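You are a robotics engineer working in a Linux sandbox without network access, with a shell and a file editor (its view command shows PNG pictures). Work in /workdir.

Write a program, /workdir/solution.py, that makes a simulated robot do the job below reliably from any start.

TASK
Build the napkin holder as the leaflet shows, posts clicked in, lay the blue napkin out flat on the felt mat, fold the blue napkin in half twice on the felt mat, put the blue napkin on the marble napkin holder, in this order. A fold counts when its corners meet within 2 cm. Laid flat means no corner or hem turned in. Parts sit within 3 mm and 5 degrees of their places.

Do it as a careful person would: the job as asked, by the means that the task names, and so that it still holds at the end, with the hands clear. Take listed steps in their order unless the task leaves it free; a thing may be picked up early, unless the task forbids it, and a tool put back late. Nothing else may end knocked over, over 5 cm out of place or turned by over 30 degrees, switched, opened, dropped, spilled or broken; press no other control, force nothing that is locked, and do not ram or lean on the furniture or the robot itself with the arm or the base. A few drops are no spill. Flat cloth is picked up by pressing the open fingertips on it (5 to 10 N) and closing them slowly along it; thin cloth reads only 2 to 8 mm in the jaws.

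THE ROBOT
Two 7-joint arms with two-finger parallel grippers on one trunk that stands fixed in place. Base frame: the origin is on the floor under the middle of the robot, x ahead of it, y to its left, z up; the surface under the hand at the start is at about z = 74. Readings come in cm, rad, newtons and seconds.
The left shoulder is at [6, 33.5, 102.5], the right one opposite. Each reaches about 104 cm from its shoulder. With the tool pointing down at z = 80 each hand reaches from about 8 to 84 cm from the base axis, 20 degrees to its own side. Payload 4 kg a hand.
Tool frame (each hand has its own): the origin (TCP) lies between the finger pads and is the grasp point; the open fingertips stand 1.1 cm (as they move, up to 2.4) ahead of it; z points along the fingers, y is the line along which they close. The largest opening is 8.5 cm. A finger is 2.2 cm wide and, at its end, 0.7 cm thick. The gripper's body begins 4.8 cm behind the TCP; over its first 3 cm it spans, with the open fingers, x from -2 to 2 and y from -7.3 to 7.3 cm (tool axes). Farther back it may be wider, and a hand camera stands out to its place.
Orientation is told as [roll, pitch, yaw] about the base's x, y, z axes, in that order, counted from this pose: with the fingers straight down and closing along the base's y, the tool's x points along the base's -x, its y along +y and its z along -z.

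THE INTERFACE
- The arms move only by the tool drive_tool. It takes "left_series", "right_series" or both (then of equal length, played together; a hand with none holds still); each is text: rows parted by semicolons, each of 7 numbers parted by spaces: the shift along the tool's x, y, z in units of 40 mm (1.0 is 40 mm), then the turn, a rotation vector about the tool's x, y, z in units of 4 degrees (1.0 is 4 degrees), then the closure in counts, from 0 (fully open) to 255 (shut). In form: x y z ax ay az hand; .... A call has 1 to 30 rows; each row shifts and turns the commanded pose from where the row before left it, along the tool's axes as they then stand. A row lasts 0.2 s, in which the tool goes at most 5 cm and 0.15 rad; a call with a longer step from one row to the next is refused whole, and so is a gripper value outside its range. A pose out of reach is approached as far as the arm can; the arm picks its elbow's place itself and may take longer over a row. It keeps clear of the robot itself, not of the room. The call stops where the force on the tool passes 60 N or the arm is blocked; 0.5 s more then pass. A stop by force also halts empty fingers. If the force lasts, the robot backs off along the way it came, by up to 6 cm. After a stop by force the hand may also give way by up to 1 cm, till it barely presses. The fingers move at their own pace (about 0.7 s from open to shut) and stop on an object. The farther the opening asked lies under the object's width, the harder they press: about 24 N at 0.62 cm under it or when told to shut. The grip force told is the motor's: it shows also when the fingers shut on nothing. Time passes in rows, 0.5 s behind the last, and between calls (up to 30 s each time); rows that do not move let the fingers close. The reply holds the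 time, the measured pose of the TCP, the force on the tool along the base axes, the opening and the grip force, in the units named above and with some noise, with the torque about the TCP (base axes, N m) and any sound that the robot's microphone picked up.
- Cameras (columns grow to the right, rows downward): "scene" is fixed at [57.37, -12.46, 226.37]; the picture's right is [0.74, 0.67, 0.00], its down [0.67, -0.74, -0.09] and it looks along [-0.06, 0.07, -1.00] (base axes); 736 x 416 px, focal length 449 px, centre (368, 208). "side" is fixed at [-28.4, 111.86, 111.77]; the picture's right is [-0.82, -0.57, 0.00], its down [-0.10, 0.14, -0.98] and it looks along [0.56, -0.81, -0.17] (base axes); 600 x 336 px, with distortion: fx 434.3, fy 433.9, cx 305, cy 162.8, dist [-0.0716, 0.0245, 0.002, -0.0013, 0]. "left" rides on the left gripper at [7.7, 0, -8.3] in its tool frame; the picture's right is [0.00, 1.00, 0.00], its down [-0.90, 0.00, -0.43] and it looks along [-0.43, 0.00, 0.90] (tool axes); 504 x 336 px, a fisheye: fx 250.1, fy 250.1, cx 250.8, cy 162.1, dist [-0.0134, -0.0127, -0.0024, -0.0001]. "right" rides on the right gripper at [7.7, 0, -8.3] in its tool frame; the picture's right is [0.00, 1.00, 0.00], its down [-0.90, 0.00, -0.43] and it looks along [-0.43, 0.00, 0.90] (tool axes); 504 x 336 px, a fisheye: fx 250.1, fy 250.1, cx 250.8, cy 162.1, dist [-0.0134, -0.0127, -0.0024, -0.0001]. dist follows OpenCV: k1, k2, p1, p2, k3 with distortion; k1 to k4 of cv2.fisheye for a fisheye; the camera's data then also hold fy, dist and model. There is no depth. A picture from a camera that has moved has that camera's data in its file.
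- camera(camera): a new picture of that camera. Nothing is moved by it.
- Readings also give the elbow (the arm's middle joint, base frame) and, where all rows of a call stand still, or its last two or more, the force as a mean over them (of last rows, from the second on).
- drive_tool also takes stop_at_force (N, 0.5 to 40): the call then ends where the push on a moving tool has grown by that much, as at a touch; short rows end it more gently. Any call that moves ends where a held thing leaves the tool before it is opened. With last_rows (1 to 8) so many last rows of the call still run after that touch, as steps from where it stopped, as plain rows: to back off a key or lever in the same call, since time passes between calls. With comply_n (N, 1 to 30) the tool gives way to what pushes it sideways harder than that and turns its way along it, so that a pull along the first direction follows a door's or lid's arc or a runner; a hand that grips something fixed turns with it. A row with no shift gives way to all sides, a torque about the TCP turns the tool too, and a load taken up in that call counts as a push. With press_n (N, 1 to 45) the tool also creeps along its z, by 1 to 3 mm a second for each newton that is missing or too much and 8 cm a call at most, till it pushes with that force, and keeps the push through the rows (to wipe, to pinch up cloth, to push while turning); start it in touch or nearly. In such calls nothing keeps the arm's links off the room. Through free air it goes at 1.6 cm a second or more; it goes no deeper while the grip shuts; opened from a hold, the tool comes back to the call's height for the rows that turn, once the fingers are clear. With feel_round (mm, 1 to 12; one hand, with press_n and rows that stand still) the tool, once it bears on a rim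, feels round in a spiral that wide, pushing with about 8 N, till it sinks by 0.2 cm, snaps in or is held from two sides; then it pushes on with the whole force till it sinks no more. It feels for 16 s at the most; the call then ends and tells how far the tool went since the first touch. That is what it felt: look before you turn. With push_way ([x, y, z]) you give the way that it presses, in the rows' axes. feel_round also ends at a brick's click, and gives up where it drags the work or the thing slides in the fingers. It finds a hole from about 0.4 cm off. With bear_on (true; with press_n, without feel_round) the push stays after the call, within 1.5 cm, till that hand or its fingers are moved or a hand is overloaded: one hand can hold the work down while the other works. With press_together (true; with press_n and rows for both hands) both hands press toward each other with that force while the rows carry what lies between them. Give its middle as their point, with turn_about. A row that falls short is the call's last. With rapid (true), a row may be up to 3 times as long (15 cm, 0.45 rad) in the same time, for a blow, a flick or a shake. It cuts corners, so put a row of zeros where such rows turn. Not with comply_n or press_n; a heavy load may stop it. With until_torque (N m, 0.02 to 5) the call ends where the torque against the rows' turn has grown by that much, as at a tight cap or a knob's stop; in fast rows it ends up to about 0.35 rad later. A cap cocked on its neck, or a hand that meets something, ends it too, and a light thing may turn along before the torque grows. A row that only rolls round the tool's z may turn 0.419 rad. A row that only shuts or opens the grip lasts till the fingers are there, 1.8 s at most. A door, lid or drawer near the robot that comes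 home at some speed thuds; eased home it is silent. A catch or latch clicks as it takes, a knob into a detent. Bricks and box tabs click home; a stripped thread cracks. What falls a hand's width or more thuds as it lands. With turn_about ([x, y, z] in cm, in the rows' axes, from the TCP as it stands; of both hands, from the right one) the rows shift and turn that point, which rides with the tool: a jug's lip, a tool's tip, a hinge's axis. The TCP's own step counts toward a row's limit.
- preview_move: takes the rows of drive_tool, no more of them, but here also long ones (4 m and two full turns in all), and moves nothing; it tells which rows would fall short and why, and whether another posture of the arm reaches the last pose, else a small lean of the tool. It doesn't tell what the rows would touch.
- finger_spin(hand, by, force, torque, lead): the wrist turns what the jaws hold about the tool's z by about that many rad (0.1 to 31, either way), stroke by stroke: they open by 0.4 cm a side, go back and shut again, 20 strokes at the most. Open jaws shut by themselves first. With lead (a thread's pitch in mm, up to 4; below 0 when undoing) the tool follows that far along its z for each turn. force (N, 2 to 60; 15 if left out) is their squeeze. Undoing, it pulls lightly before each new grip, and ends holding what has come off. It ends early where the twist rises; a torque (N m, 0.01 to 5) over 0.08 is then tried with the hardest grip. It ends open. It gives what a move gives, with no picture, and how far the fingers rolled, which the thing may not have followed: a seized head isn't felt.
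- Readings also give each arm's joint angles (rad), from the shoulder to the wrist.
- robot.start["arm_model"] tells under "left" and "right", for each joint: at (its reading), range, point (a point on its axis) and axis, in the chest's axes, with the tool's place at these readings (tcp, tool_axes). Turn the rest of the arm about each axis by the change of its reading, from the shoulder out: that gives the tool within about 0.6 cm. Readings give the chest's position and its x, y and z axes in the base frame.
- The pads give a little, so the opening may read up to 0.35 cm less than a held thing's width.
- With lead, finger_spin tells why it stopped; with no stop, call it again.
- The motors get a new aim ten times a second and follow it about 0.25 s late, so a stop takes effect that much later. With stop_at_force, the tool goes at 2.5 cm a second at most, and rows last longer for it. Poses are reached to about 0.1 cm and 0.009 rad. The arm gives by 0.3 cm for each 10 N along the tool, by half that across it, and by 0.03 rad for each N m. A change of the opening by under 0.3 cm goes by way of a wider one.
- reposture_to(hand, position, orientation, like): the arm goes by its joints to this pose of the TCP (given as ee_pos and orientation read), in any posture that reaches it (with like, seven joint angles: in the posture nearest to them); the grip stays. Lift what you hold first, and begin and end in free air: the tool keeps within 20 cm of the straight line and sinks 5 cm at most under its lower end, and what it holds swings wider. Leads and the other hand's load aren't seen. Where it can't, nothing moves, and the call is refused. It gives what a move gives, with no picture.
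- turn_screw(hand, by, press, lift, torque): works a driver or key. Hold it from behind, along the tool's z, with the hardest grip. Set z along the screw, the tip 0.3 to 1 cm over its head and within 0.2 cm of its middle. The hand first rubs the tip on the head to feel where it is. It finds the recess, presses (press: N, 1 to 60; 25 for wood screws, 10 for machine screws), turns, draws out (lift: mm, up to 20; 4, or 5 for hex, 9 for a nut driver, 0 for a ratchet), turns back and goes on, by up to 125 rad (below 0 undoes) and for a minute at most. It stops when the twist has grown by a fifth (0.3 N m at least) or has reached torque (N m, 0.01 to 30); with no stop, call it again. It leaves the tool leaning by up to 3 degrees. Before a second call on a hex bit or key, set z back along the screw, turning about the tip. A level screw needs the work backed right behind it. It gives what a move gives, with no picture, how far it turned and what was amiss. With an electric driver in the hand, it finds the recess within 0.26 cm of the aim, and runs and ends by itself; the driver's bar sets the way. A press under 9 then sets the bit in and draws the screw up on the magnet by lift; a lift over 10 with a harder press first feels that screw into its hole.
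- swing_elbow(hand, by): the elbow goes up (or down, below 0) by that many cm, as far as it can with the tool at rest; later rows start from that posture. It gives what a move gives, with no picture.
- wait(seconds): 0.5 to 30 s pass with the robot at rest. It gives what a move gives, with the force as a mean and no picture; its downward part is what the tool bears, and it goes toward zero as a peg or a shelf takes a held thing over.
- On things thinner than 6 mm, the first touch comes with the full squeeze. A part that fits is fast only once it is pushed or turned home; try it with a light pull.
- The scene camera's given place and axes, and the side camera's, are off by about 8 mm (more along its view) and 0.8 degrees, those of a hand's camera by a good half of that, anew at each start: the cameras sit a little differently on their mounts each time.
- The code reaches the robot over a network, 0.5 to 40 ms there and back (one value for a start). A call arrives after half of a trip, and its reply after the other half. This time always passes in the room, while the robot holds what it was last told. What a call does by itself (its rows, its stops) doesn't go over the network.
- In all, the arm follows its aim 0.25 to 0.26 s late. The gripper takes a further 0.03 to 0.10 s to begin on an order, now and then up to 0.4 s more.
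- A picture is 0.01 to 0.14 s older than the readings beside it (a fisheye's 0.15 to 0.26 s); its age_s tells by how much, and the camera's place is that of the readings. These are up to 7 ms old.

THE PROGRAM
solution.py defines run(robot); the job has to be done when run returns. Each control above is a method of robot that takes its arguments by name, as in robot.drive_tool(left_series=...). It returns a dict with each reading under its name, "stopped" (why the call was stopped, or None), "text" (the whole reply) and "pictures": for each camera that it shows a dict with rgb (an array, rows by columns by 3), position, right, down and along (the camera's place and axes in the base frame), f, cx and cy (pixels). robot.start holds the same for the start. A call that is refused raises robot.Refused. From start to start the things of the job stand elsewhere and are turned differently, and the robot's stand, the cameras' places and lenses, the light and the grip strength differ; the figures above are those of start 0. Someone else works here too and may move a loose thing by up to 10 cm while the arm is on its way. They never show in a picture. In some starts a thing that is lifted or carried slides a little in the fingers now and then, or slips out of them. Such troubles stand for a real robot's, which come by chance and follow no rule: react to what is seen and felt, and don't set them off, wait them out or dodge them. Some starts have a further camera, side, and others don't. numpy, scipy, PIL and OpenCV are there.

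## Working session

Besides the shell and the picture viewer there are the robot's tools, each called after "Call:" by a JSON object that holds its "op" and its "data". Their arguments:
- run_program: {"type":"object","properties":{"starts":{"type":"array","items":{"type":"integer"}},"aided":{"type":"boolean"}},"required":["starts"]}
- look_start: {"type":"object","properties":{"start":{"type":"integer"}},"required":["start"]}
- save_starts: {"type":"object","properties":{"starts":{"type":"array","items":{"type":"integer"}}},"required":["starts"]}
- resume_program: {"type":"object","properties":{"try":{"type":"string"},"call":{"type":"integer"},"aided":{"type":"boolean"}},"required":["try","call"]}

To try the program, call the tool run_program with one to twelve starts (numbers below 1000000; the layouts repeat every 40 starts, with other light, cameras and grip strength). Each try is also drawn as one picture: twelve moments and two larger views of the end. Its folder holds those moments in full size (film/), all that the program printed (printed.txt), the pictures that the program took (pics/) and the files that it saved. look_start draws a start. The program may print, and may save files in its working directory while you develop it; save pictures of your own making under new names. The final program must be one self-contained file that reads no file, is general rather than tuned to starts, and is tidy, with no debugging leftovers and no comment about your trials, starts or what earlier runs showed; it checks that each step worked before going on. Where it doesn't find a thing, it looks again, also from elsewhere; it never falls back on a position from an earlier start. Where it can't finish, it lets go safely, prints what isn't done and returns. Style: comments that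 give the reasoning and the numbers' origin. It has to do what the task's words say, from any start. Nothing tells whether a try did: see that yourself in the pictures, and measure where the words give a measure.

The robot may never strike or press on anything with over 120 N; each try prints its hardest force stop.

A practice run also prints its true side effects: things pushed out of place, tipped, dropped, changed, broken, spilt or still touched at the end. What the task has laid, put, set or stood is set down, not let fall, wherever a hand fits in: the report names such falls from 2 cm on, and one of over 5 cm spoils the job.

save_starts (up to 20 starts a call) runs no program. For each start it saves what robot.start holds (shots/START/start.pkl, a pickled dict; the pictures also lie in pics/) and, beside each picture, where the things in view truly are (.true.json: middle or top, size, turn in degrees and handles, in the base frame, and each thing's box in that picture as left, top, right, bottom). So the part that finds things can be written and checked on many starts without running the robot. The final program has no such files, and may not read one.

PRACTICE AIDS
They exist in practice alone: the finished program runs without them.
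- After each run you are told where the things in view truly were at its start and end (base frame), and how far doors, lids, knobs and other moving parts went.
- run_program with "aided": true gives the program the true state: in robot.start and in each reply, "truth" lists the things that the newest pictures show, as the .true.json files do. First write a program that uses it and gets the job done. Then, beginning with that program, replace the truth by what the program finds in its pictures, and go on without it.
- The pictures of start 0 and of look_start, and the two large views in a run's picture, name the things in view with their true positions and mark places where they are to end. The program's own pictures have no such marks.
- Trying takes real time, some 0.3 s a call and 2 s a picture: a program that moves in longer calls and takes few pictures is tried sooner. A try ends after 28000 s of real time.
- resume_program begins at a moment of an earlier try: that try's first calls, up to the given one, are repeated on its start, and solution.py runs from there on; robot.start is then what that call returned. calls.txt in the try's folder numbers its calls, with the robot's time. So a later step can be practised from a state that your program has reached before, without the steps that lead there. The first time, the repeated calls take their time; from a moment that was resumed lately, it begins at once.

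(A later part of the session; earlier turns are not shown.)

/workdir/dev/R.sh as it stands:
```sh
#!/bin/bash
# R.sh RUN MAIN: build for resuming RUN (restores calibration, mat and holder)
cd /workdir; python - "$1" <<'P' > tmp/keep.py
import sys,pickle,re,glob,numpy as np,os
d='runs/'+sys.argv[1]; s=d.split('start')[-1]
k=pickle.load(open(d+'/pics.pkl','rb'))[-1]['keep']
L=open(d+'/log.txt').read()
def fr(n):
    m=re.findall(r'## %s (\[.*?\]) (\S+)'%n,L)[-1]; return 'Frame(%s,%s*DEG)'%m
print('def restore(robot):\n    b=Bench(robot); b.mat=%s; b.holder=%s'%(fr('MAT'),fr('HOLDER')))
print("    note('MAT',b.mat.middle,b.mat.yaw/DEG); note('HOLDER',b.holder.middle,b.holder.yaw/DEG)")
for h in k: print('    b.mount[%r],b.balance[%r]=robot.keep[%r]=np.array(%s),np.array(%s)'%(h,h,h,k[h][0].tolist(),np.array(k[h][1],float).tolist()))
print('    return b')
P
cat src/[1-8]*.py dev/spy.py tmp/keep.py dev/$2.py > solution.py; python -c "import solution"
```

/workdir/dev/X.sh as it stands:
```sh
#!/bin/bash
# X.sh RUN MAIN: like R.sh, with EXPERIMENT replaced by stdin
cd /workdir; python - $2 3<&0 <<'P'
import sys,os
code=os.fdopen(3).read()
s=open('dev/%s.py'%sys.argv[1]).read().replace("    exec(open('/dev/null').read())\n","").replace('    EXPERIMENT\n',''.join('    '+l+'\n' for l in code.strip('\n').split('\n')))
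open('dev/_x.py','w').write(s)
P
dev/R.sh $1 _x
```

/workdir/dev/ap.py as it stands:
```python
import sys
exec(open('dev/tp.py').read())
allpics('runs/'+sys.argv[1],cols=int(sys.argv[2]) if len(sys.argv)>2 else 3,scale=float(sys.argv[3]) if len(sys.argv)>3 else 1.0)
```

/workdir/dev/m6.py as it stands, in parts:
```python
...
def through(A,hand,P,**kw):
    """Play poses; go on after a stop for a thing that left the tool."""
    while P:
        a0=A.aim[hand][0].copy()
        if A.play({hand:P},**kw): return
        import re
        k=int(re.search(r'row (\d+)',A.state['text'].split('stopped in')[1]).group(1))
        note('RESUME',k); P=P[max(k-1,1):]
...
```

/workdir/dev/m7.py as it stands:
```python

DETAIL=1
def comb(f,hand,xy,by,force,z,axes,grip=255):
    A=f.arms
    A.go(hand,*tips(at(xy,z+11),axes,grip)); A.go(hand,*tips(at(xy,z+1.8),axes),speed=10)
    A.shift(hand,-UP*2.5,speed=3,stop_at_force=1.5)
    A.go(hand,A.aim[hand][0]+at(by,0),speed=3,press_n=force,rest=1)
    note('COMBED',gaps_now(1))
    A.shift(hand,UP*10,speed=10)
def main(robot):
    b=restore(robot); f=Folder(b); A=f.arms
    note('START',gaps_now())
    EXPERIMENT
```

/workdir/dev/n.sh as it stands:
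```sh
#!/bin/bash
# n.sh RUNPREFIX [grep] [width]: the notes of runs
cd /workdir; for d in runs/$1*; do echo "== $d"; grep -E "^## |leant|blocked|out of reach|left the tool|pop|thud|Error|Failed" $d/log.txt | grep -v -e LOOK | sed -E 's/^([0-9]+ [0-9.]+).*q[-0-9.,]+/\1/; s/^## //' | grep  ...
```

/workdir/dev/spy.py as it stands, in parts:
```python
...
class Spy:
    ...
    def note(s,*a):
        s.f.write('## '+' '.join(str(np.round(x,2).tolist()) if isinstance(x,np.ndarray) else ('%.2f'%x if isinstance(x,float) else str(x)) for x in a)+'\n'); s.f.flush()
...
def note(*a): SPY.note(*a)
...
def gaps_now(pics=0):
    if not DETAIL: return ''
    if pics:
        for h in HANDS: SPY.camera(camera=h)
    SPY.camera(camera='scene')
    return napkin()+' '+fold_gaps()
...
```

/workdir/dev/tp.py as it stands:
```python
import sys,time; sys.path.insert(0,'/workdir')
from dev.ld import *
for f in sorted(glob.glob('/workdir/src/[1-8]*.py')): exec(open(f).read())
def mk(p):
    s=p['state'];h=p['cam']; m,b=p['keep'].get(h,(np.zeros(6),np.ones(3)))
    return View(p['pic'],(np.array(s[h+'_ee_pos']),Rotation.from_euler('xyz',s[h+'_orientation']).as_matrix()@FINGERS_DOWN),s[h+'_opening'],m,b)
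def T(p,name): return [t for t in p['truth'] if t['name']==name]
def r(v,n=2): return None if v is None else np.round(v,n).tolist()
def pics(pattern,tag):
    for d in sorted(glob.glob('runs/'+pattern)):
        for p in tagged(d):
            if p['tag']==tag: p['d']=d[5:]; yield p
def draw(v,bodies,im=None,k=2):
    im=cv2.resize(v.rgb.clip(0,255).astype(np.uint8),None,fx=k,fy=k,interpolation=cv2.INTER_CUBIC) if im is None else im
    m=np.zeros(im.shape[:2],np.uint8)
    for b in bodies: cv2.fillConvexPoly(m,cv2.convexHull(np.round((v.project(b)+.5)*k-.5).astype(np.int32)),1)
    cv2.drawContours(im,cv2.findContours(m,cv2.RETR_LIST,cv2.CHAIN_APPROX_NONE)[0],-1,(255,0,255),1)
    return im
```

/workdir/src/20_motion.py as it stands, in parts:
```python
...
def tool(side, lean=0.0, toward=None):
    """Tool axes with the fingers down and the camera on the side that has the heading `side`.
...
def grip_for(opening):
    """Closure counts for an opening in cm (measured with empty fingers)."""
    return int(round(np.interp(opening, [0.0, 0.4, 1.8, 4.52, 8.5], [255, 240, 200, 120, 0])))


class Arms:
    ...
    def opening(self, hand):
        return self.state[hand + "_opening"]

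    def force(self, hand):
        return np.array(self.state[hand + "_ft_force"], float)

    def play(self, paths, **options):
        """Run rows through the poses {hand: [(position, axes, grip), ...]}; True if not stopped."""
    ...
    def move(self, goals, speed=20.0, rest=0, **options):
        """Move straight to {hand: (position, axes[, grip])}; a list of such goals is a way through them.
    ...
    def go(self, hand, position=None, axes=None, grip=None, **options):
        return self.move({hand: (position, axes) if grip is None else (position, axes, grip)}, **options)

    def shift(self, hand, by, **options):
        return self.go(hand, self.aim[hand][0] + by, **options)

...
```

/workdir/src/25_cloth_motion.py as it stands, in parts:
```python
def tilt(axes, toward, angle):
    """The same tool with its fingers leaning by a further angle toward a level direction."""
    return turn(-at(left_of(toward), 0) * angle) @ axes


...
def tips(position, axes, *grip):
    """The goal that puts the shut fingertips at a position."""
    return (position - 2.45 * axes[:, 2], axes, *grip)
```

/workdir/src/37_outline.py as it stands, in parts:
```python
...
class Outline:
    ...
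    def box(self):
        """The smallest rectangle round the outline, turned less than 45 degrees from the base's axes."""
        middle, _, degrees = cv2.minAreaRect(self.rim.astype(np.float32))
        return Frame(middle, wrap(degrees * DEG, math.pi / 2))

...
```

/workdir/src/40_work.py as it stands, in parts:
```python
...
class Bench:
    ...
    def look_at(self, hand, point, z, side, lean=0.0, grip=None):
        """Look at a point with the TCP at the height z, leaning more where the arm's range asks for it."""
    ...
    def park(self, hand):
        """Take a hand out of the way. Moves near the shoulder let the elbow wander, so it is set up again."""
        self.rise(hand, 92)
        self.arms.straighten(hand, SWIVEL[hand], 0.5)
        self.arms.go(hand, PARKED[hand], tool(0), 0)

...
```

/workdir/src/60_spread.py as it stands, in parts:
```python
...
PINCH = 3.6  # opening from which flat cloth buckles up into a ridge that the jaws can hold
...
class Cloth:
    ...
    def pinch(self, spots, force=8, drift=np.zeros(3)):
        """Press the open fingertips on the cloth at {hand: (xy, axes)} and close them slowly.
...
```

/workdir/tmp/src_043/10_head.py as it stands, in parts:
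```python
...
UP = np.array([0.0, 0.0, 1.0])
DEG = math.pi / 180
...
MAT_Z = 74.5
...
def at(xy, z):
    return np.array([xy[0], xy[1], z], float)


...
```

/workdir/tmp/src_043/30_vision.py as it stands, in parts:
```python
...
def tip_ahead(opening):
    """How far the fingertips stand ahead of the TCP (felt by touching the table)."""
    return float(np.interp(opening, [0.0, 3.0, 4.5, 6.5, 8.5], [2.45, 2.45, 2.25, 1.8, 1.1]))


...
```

```bash
cd /workdir; dev/n.sh 062 . 200; python dev/ap.py 062_start3 3 0.8
```

```text
== runs/062_start3
MAT [47.81, 1.98] -0.10
HOLDER [43.39, -34.9] -0.24
START T[[43.2, 21.2, 74.7], [43.3, 20.8, 74.6], [43.3, 20.3, 75.5], [43.6, 20.9, 75.0]] 0.26 gaps[0.4, 0.5, 0.6, 0.8, 1.0, 1.2]
CLAMPED 0.50 T[[43.0, 21.4, 74.7], [43.1, 21.0, 74.6], [43.2, 19.6, 75.2], [43.4, 21.2, 75.0]] 0.21 gaps[0.4, 0.5, 0.5, 1.5, 1.6, 1.9]
DRAGGED T[[42.1, 10.2, 74.8], [42.1, 10.1, 74.7], [40.4, 7.4, 75.3], [41.9, 8.9, 74.9]] 0.23 gaps[0.1, 1.2, 1.3, 2.2, 3.2, 3.3]
DRAGGED T[[36.0, -7.4, 74.8], [36.0, -7.4, 74.7], [35.2, -10.6, 74.9], [36.2, -8.7, 74.8]] 0.17 gaps[0.1, 1.3, 1.3, 2.1, 3.3, 3.3]
DRAGGED T[[34.5, -20.7, 74.1], [34.7, -20.8, 74.1], [34.1, -21.0, 77.8], [34.9, -21.1, 75.7]] 0.14 gaps[0.2, 1.6, 1.7, 2.2, 3.7, 3.8]
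DOWN3 T[[34.9, -22.1, 76.1], [35.1, -22.0, 76.1], [34.3, -25.9, 76.3], [35.3, -23.8, 76.0]] 0.24 gaps[0.2, 1.7, 1.8, 2.3, 3.9, 4.0]
PUT 29 0.25 [-0.08, 3.15] [18.42, 19.45] -1.69 1.12 T[[34.9, -22.0, 76.1], [35.1, -21.8, 76.0], [34.3, -25.7, 76.3], [35.2, -23.6, 76.0]] 0.27 gaps[0.3, 1.6, 1.8, 2.3, 3.8, 4.0]
```

View /workdir/tmp/a.png

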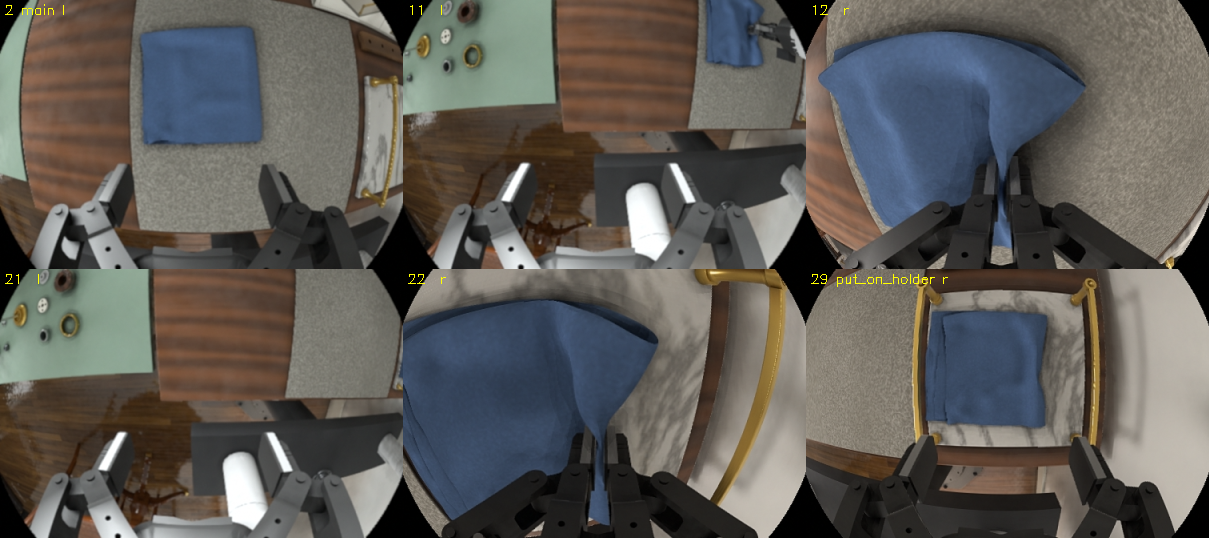

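```bash
cd /workdir && python - <<'E'
s=open('dev/m7.py').read()
s=s.replace("def main(robot):",'''def worm(f,hand,xy,d,wide,narrow,force,z,side):
    A=f.arms; axes=tool(side); g=wide-narrow; dz=lambda o:tip_ahead(o)-tip_ahead(wide)
    A.go(hand,*tips(at(xy,z+11),axes,grip_for(wide))); A.go(hand,*tips(at(xy,z+1.2),axes),speed=10)
    A.shift(hand,-UP*2.5,speed=3,stop_at_force=2)
    p=A.aim[hand][0]; n=max(2,int(g/0.4))
    A.play({hand:[(p+at(d*k*g/2,dz(wide-g*k)),axes,grip_for(wide-g*k)) for k in np.r_[0,0,np.linspace(0,1,n+1),1]]},press_n=force)
    note('GATHERED',A.opening(hand),gaps_now(0)); SPY.camera(camera=hand)
    p=A.aim[hand][0]
    A.play({hand:[(p+at(d*k*g/2,dz(narrow+g*k)-dz(narrow)),axes,grip_for(narrow+g*k)) for k in np.r_[0,np.linspace(0,1,n+1),1]]},press_n=force)
    note('SPREAD',A.opening(hand),gaps_now(0)); SPY.camera(camera=hand)
    A.shift(hand,UP*10,speed=10); note('UP',gaps_now(0))
def main(robot):''')
open('dev/m7.py','w').write(s)
E
dev/X.sh 062_start3 m7 <<'E'
worm(f,'right',np.array([38.5,-32.]),np.array([0,1.]),4.4,1.8,4,76,0)
worm(f,'right',np.array([46.5,-32.]),np.array([0,1.]),4.4,2.4,4,76,0)
b.look_at('right',at((40,-28),76),88,0,10*DEG,0); note('END',gaps_now())
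E
```

```text
(no output)
```

Call:
{"op": "resume_program", "data": {"try": "062_start3", "call": 417, "aided": true}}

```text
start 3: the program ran to its end; ended at 648 s after 27 calls; force stops 0; side effects: none; picture: runs/063_start3/film.png
truly, at the start (base frame, cm): brass rail middle [42.4, 4.8, 75.0], turned 21.0 degrees; brass rail middle [46.8, -6.3, 75.0], turned 9.0 degrees; brass post middle [65.0, -24.4, 78.3], turned 93.0 degrees; brass post middle [65.2, -29.9, 78.3], turned 93.0 degrees; brass post middle [65.4, -35.4, 78.3], turned 93.0 degrees; brass post middle [65.7, -40.9, 78.3], turned 93.0 degrees; blue napkin middle [44.2, 38.3, 76.4], its own corners [[38.2, 38.1, 74.5], [45.7, 27.9, 74.2], [41.2, 33.4, 80.0], [39.7, 52.3, 74.1]], 17% lying open; felt mat top [47.8, 2.0, 74.5], turned -90.0 degrees; marble napkin holder top [43.5, -35.0, 75.5], turned -90.0 degrees; napkin holder middle [43.5, -35.0, 75.4], turned -90.0 degrees; post block middle [65.3, -32.6, 74.8], turned 3.0 degrees; napkin holder leaflet middle [79.1, -31.0, 87.3], turned -90.0 degrees
truly, at the end (base frame, cm): brass rail middle [43.4, -23.2, 82.3], turned 0.0 degrees; brass rail middle [43.6, -46.7, 82.3], turned 0.0 degrees; brass post middle [31.8, -46.7, 79.5], turned 27.0 degrees; brass post middle [31.8, -23.3, 79.5], turned 28.0 degrees; brass post middle [55.2, -23.3, 79.5], turned 93.0 degrees; brass post middle [55.2, -46.7, 79.5], turned 93.0 degrees; blue napkin middle [43.0, -30.3, 75.9], its own corners [[34.9, -20.6, 75.7], [35.2, -20.4, 75.7], [34.2, -22.7, 76.2], [35.1, -22.1, 75.9]], 26% lying open; felt mat top [47.8, 2.0, 74.5], turned -90.0 degrees; marble napkin holder top [43.5, -35.0, 75.5], turned -90.0 degrees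; napkin holder middle [43.5, -35.0, 75.4], turned -90.0 degrees; post block middle [65.1, -32.7, 74.8], turned 3.0 degrees; napkin holder leaflet middle [79.1, -31.0, 87.3], turned -90.0 degrees; brass band middle [46.0, 74.0, 74.6], turned -90.0 degrees
```

```bash
cd /workdir; dev/n.sh 063 . 200; grep press_n runs/063_start3/log.txt | cut -c1-140; python dev/ap.py 063_start3 3 0.8
```

```text
== runs/063_start3
MAT [47.81, 1.98] -0.10
HOLDER [43.39, -34.9] -0.24
START T[[34.9, -22.0, 76.1], [35.1, -21.8, 76.0], [34.3, -25.7, 76.3], [35.2, -23.6, 76.0]] 0.27 gaps[0.3, 1.6, 1.8, 2.3, 3.8, 4.0]
GATHERED 1.79 T[[34.8, -22.1, 76.0], [35.0, -21.9, 76.0], [34.4, -25.8, 76.8], [35.1, -23.7, 76.1]] 0.25 gaps[0.3, 1.6, 1.8, 2.3, 3.8, 4.0]
SPREAD 4.38 T[[35.1, -21.1, 76.0], [35.4, -20.8, 76.0], [34.7, -23.2, 76.7], [35.4, -22.6, 76.0]] 0.26 gaps[0.4, 1.2, 1.5, 1.8, 2.2, 2.6]
UP T[[35.2, -21.1, 76.0], [35.5, -20.9, 76.0], [34.7, -23.2, 76.2], [35.4, -22.6, 76.0]] 0.26 gaps[0.4, 0.9, 1.5, 1.7, 2.2, 2.4]
GATHERED 2.40 T[[35.3, -21.0, 76.0], [35.6, -20.8, 76.0], [34.8, -23.2, 76.2], [35.5, -22.5, 75.9]] 0.25 gaps[0.4, 1.0, 1.5, 1.7, 2.3, 2.5]
SPREAD 4.41 T[[34.9, -20.6, 75.7], [35.2, -20.4, 75.7], [34.2, -22.7, 76.2], [35.1, -22.1, 75.9]] 0.26 gaps[0.4, 1.1, 1.5, 1.7, 2.3, 2.6]
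UP T[[34.9, -20.6, 75.7], [35.2, -20.4, 75.7], [34.2, -22.7, 76.2], [35.1, -22.1, 75.9]] 0.26 gaps[0.4, 1.1, 1.5, 1.7, 2.3, 2.6]
END T[[34.9, -20.6, 75.7], [35.2, -20.4, 75.7], [34.2, -22.7, 76.2], [35.1, -22.1, 75.9]] 0.26 gaps[0.4, 1.1, 1.5, 1.7, 2.3, 2.6]
5 630.9 (19) drive {'press_n': 4} | R [38.38, -30.71, 78.28] [0.0, 0.1, 180.0] F[0.3, 0.0, 2.6] o1.79/0 e-29,138 q0.2,-0.3,0.4,0.3 
8 633.3 (30) drive {'press_n': 4} | R [38.35, -29.56, 78.04] [-0.2, -0.2, 179.7] F[0.4, -4.9, 3.2] o4.38/0 e-28,138 q0.2,-0.3,0.4,0.2 
16 641.6 (52) drive {'press_n': 4} | R [46.45, -30.98, 78.22] [0.0, 0.3, 179.7] F[-0.4, -0.6, 3.1] o2.40/0 e-28,136 q0.3,-0.3,0.5,0.2 
19 643.8 (62) drive {'press_n': 4} | R [46.38, -29.99, 78.04] [0.1, -0.1, -179.9] F[0.9, -0.5, 3.4] o4.41/0 e-27,136 q0.3,-0.3,0.5,0.2 
```

View /workdir/tmp/a.png

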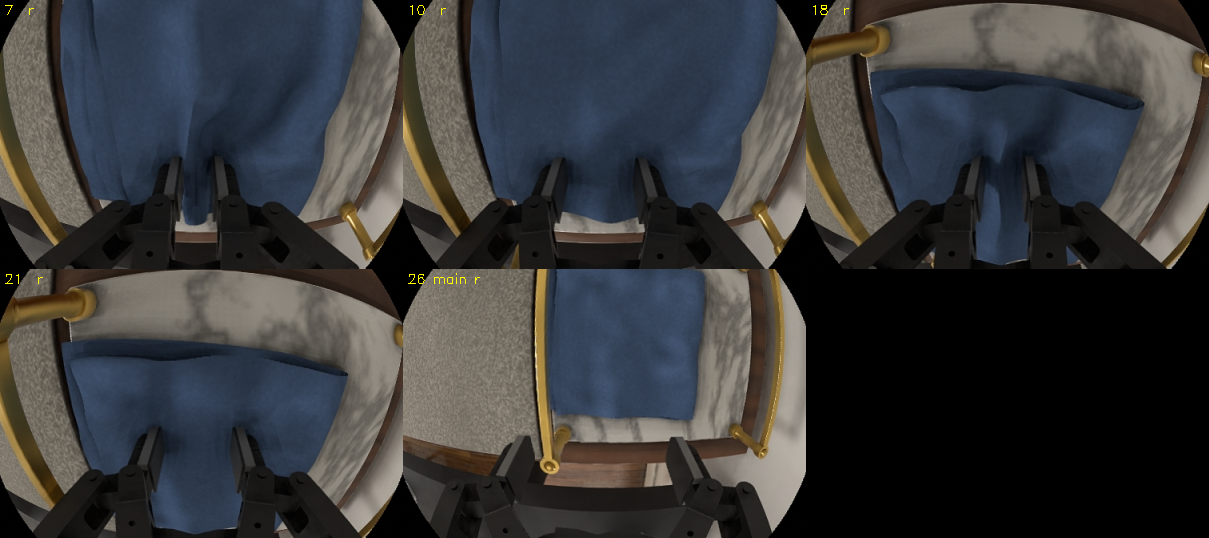

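```bash
cd /workdir && python - <<'E'
s=open('dev/m6.py').read()
s=s.replace("def main(robot):",'''def pin2(f,hand,xy,axes,inward,op,force=6,tl=-1.0):
    A=f.arms; axes=tilt(axes,inward,tl*DEG); c=xy-inward*op/2; dz=2.45-tip_ahead(op)
    A.move({hand:tips(at(c,MAT_Z+7)+axes[:,2]*dz,axes,grip_for(op))})
    A.move({hand:tips(at(c,MAT_Z+1.6)+axes[:,2]*dz,axes)},speed=10)
    A.shift(hand,-UP*2.5,speed=3,stop_at_force=2)
    A.go(hand,rest=3,press_n=force,bear_on=True)
def clamp2(f,hand,inward,op,n=12,up=0.3):
    A=f.arms; p,axes=A.aim[hand]; f.side[hand]=0.0
    through(A,hand,[(p+at(inward*k*op/2,up*k**3)-axes[:,2]*(tip_ahead(op*(1-k))-tip_ahead(op)),axes,grip_for(op*(1-k))) for k in np.r_[np.linspace(0,1,n)[1:],1,1,1]])
    note('SHUT',A.opening(hand),A.force(hand),gaps_now(1))
def main(robot):''')
open('dev/m6.py','w').write(s)
E
dev/X.sh 048_start3 m6 <<'E'
hp=tilt(tool(box.yaw+math.pi,-25*DEG),box.left,3*DEG); spot=near+box.left*(2.6-PINCH/2)
A.go('left',*tips(at(spot,MAT_Z+7),hp,grip_for(PINCH)))
ax=tool(box.yaw,-5*DEG)
A.go('right',*tips(at(back-box.left*12+box.ahead*3,MAT_Z+14),ax,grip_for(8)))
pin2(f,'right',back+box.left*6.3+box.ahead*0.5,ax,box.left,7.6)
f.side['left']=0.0
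f.pinch({'left':(spot,hp)},5,at(box.left,0)*PINCH/2); note('HELP',gaps_now(0))
p=A.aim['left'][0]
A.move([{'left':(p+at(box.left*a+box.ahead*c,h),None)} for a,c,h in ((0.6,0.2,2),(2,0.6,3.8),(3.7,1.0,4.6))],speed=6,rest=2); note('RAISED',A.force('left'),gaps_now(1))
clamp2(f,'right',box.left,7.6)
A.go('left',grip=grip_for(2.5),rest=1); del f.side['left']
A.shift('left',at(-box.ahead*4,7),speed=12); b.park('left'); note('FREE',gaps_now(1),robot.n)
A.shift('right',at(-box.left*10,1.3),speed=8,rest=2); note('DRAG',A.opening('right'),gaps_now(1))
E
```

```text
(no output)
```

Call:
{"op": "resume_program", "data": {"try": "048_start3", "call": 388, "aided": true}}

```text
start 3: the program ran to its end; ended at 631 s after 36 calls; force stops 0; side effects: nh napkin is still touched; picture: runs/064_start3/film.png
truly, at the start (base frame, cm): brass rail middle [42.4, 4.8, 75.0], turned 21.0 degrees; brass rail middle [46.8, -6.3, 75.0], turned 9.0 degrees; brass post middle [65.0, -24.4, 78.3], turned 93.0 degrees; brass post middle [65.2, -29.9, 78.3], turned 93.0 degrees; brass post middle [65.4, -35.4, 78.3], turned 93.0 degrees; brass post middle [65.7, -40.9, 78.3], turned 93.0 degrees; blue napkin middle [44.2, 38.3, 76.4], its own corners [[38.2, 38.1, 74.5], [45.7, 27.9, 74.2], [41.2, 33.4, 80.0], [39.7, 52.3, 74.1]], 17% lying open; felt mat top [47.8, 2.0, 74.5], turned -90.0 degrees; marble napkin holder top [43.5, -35.0, 75.5], turned -90.0 degrees; napkin holder middle [43.5, -35.0, 75.4], turned -90.0 degrees; post block middle [65.3, -32.6, 74.8], turned 3.0 degrees; napkin holder leaflet middle [79.1, -31.0, 87.3], turned -90.0 degrees
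truly, at the end (base frame, cm): brass rail middle [43.4, -23.3, 82.3], turned 0.0 degrees; brass rail middle [43.6, -46.7, 82.3], turned 0.0 degrees; brass post middle [31.8, -46.7, 79.5], turned 27.0 degrees; brass post middle [31.8, -23.3, 79.5], turned 28.0 degrees; brass post middle [55.2, -23.3, 79.5], turned 93.0 degrees; blue napkin middle [52.6, 4.5, 75.7], its own corners [[43.7, 12.7, 74.7], [43.7, 12.5, 74.6], [43.3, 10.5, 75.2], [44.1, 12.4, 75.0]], 20% lying open; felt mat top [47.8, 2.0, 74.5], turned -90.0 degrees; marble napkin holder top [43.5, -35.0, 75.5], turned -90.0 degrees; post block middle [65.1, -32.7, 74.8], turned 3.0 degrees; napkin holder middle [43.5, -35.0, 75.4], turned -90.0 degrees; napkin holder leaflet middle [79.1, -31.0, 87.3], turned -90.0 degrees; brass band middle [46.0, 74.0, 74.6], turned -90.0 degrees
```

```bash
cd /workdir; grep -v -e LOOK -e 'pic#' runs/064_start3/log.txt | cut -c1-170| tail -n +14; python dev/ap.py 064_start3 3 0.8
```

```text
13 608.2 (26) drive {'stop_at_force': 3} | L [44.95, 3.17, 77.23] [3.3, -25.2, 1.7] F[0.1, -0.1, 1.9] o3.61/0 e16,133 q-0.3,1.3,0.6,1.0 stopped in row 4 (left hand): FORC
14 611.2 (38) drive {'press_n': 5} | L [44.9, 4.59, 77.54] [3.0, -25.1, 1.5] F[0.4, -2.7, 5.6] o0.70/6 e17,134 q-0.3,1.4,0.6,1.0 
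15 612.3 (43) drive  | L [44.83, 4.69, 77.74] [2.8, -25.2, 1.5] F[0.5, -1.3, 2.5] o0.58/3 e17,134 q-0.3,1.4,0.6,1.0 
## PINCHED {'l': 0.58}
## HELP T[[43.2, 21.2, 74.7], [43.3, 20.8, 74.6], [42.6, 19.4, 75.2], [43.6, 20.9, 74.9]] 0.25 gaps[0.4, 0.4, 0.5, 1.7, 1.8, 2.0]
17 614.4 (51) drive  | L [45.55, 8.56, 82.36] [3.0, -25.1, 1.6] F[0.6, -0.3, -0.9] o0.24/22 e22,137 q-0.4,1.3,0.6,1.2 
## RAISED [0.6, -0.3, -0.9] T[[43.2, 21.2, 74.7], [43.3, 20.8, 74.6], [42.6, 19.4, 75.3], [43.6, 20.9, 74.9]] 0.22 gaps[0.4, 0.4, 0.5, 1.7, 1.8, 2.0]
21 617.8 (69) drive  | R [53.54, 9.39, 77.18] [1.0, -5.0, -177.0] F[0.0, -1.4, 4.5] o0.33/7 e-8,121 q0.1,-0.1,1.2,-0.6 
## SHUT 0.33 [0.0, -1.4, 4.5] T[[43.2, 21.3, 74.7], [43.2, 20.8, 74.6], [42.7, 19.6, 75.3], [43.5, 21.1, 74.9]] 0.2 gaps[0.4, 0.5, 0.5, 1.5, 1.7, 1.9]
25 619.2 (77) drive  | L [45.56, 8.55, 82.35] [3.0, -25.2, 1.6] F[-0.3, 0.1, -0.5] o2.53/0 e22,137 q-0.4,1.3,0.6,1.2 
26 620.5 (82) drive  | L [41.64, 8.38, 89.43] [3.0, -25.2, 1.6] F[0.3, -0.1, -0.1] o2.53/0 e26,141 q-0.5,1.0,0.7,1.4 
27 621.3 (84) drive  | L [41.65, 8.36, 91.87] [3.0, -25.1, 1.6] F[0.3, 0.1, -0.5] o2.53/0 e27,142 q-0.6,0.9,0.8,1.5 
28 623.4 (92) repos  | L [41.68, 8.35, 91.84] [2.9, -24.9, 1.7] F[0.0, -0.2, 0.4] o2.53/0 e24,143 q-0.0,0.7,0.6,1.7 
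29 628.5 (114) drive  | L [37.99, 43.98, 106.14] [-0.3, 0.1, 179.8] F[-0.7, 0.2, 0.5] o8.49/0 e33,144 q0.5,-0.0,1.3,0.4 
## FREE T[[43.1, 21.3, 74.7], [43.2, 20.8, 74.6], [42.7, 19.6, 75.3], [43.5, 21.1, 74.9]] 0.2 gaps[0.5, 0.5, 0.5, 1.5, 1.7, 1.8] 32
33 630.9 (126) drive  | R [53.73, -0.46, 78.32] [0.9, -5.0, -176.9] F[0.3, -0.7, 0.1] o0.28/6 e-13,127 q0.1,-0.1,1.1,-0.4 
## DRAG 0.28 T[[43.7, 12.7, 74.7], [43.7, 12.5, 74.6], [43.3, 10.5, 75.2], [44.1, 12.4, 75.0]] 0.2 gaps[0.2, 0.6, 0.6, 2.1, 2.1, 2.3]
```

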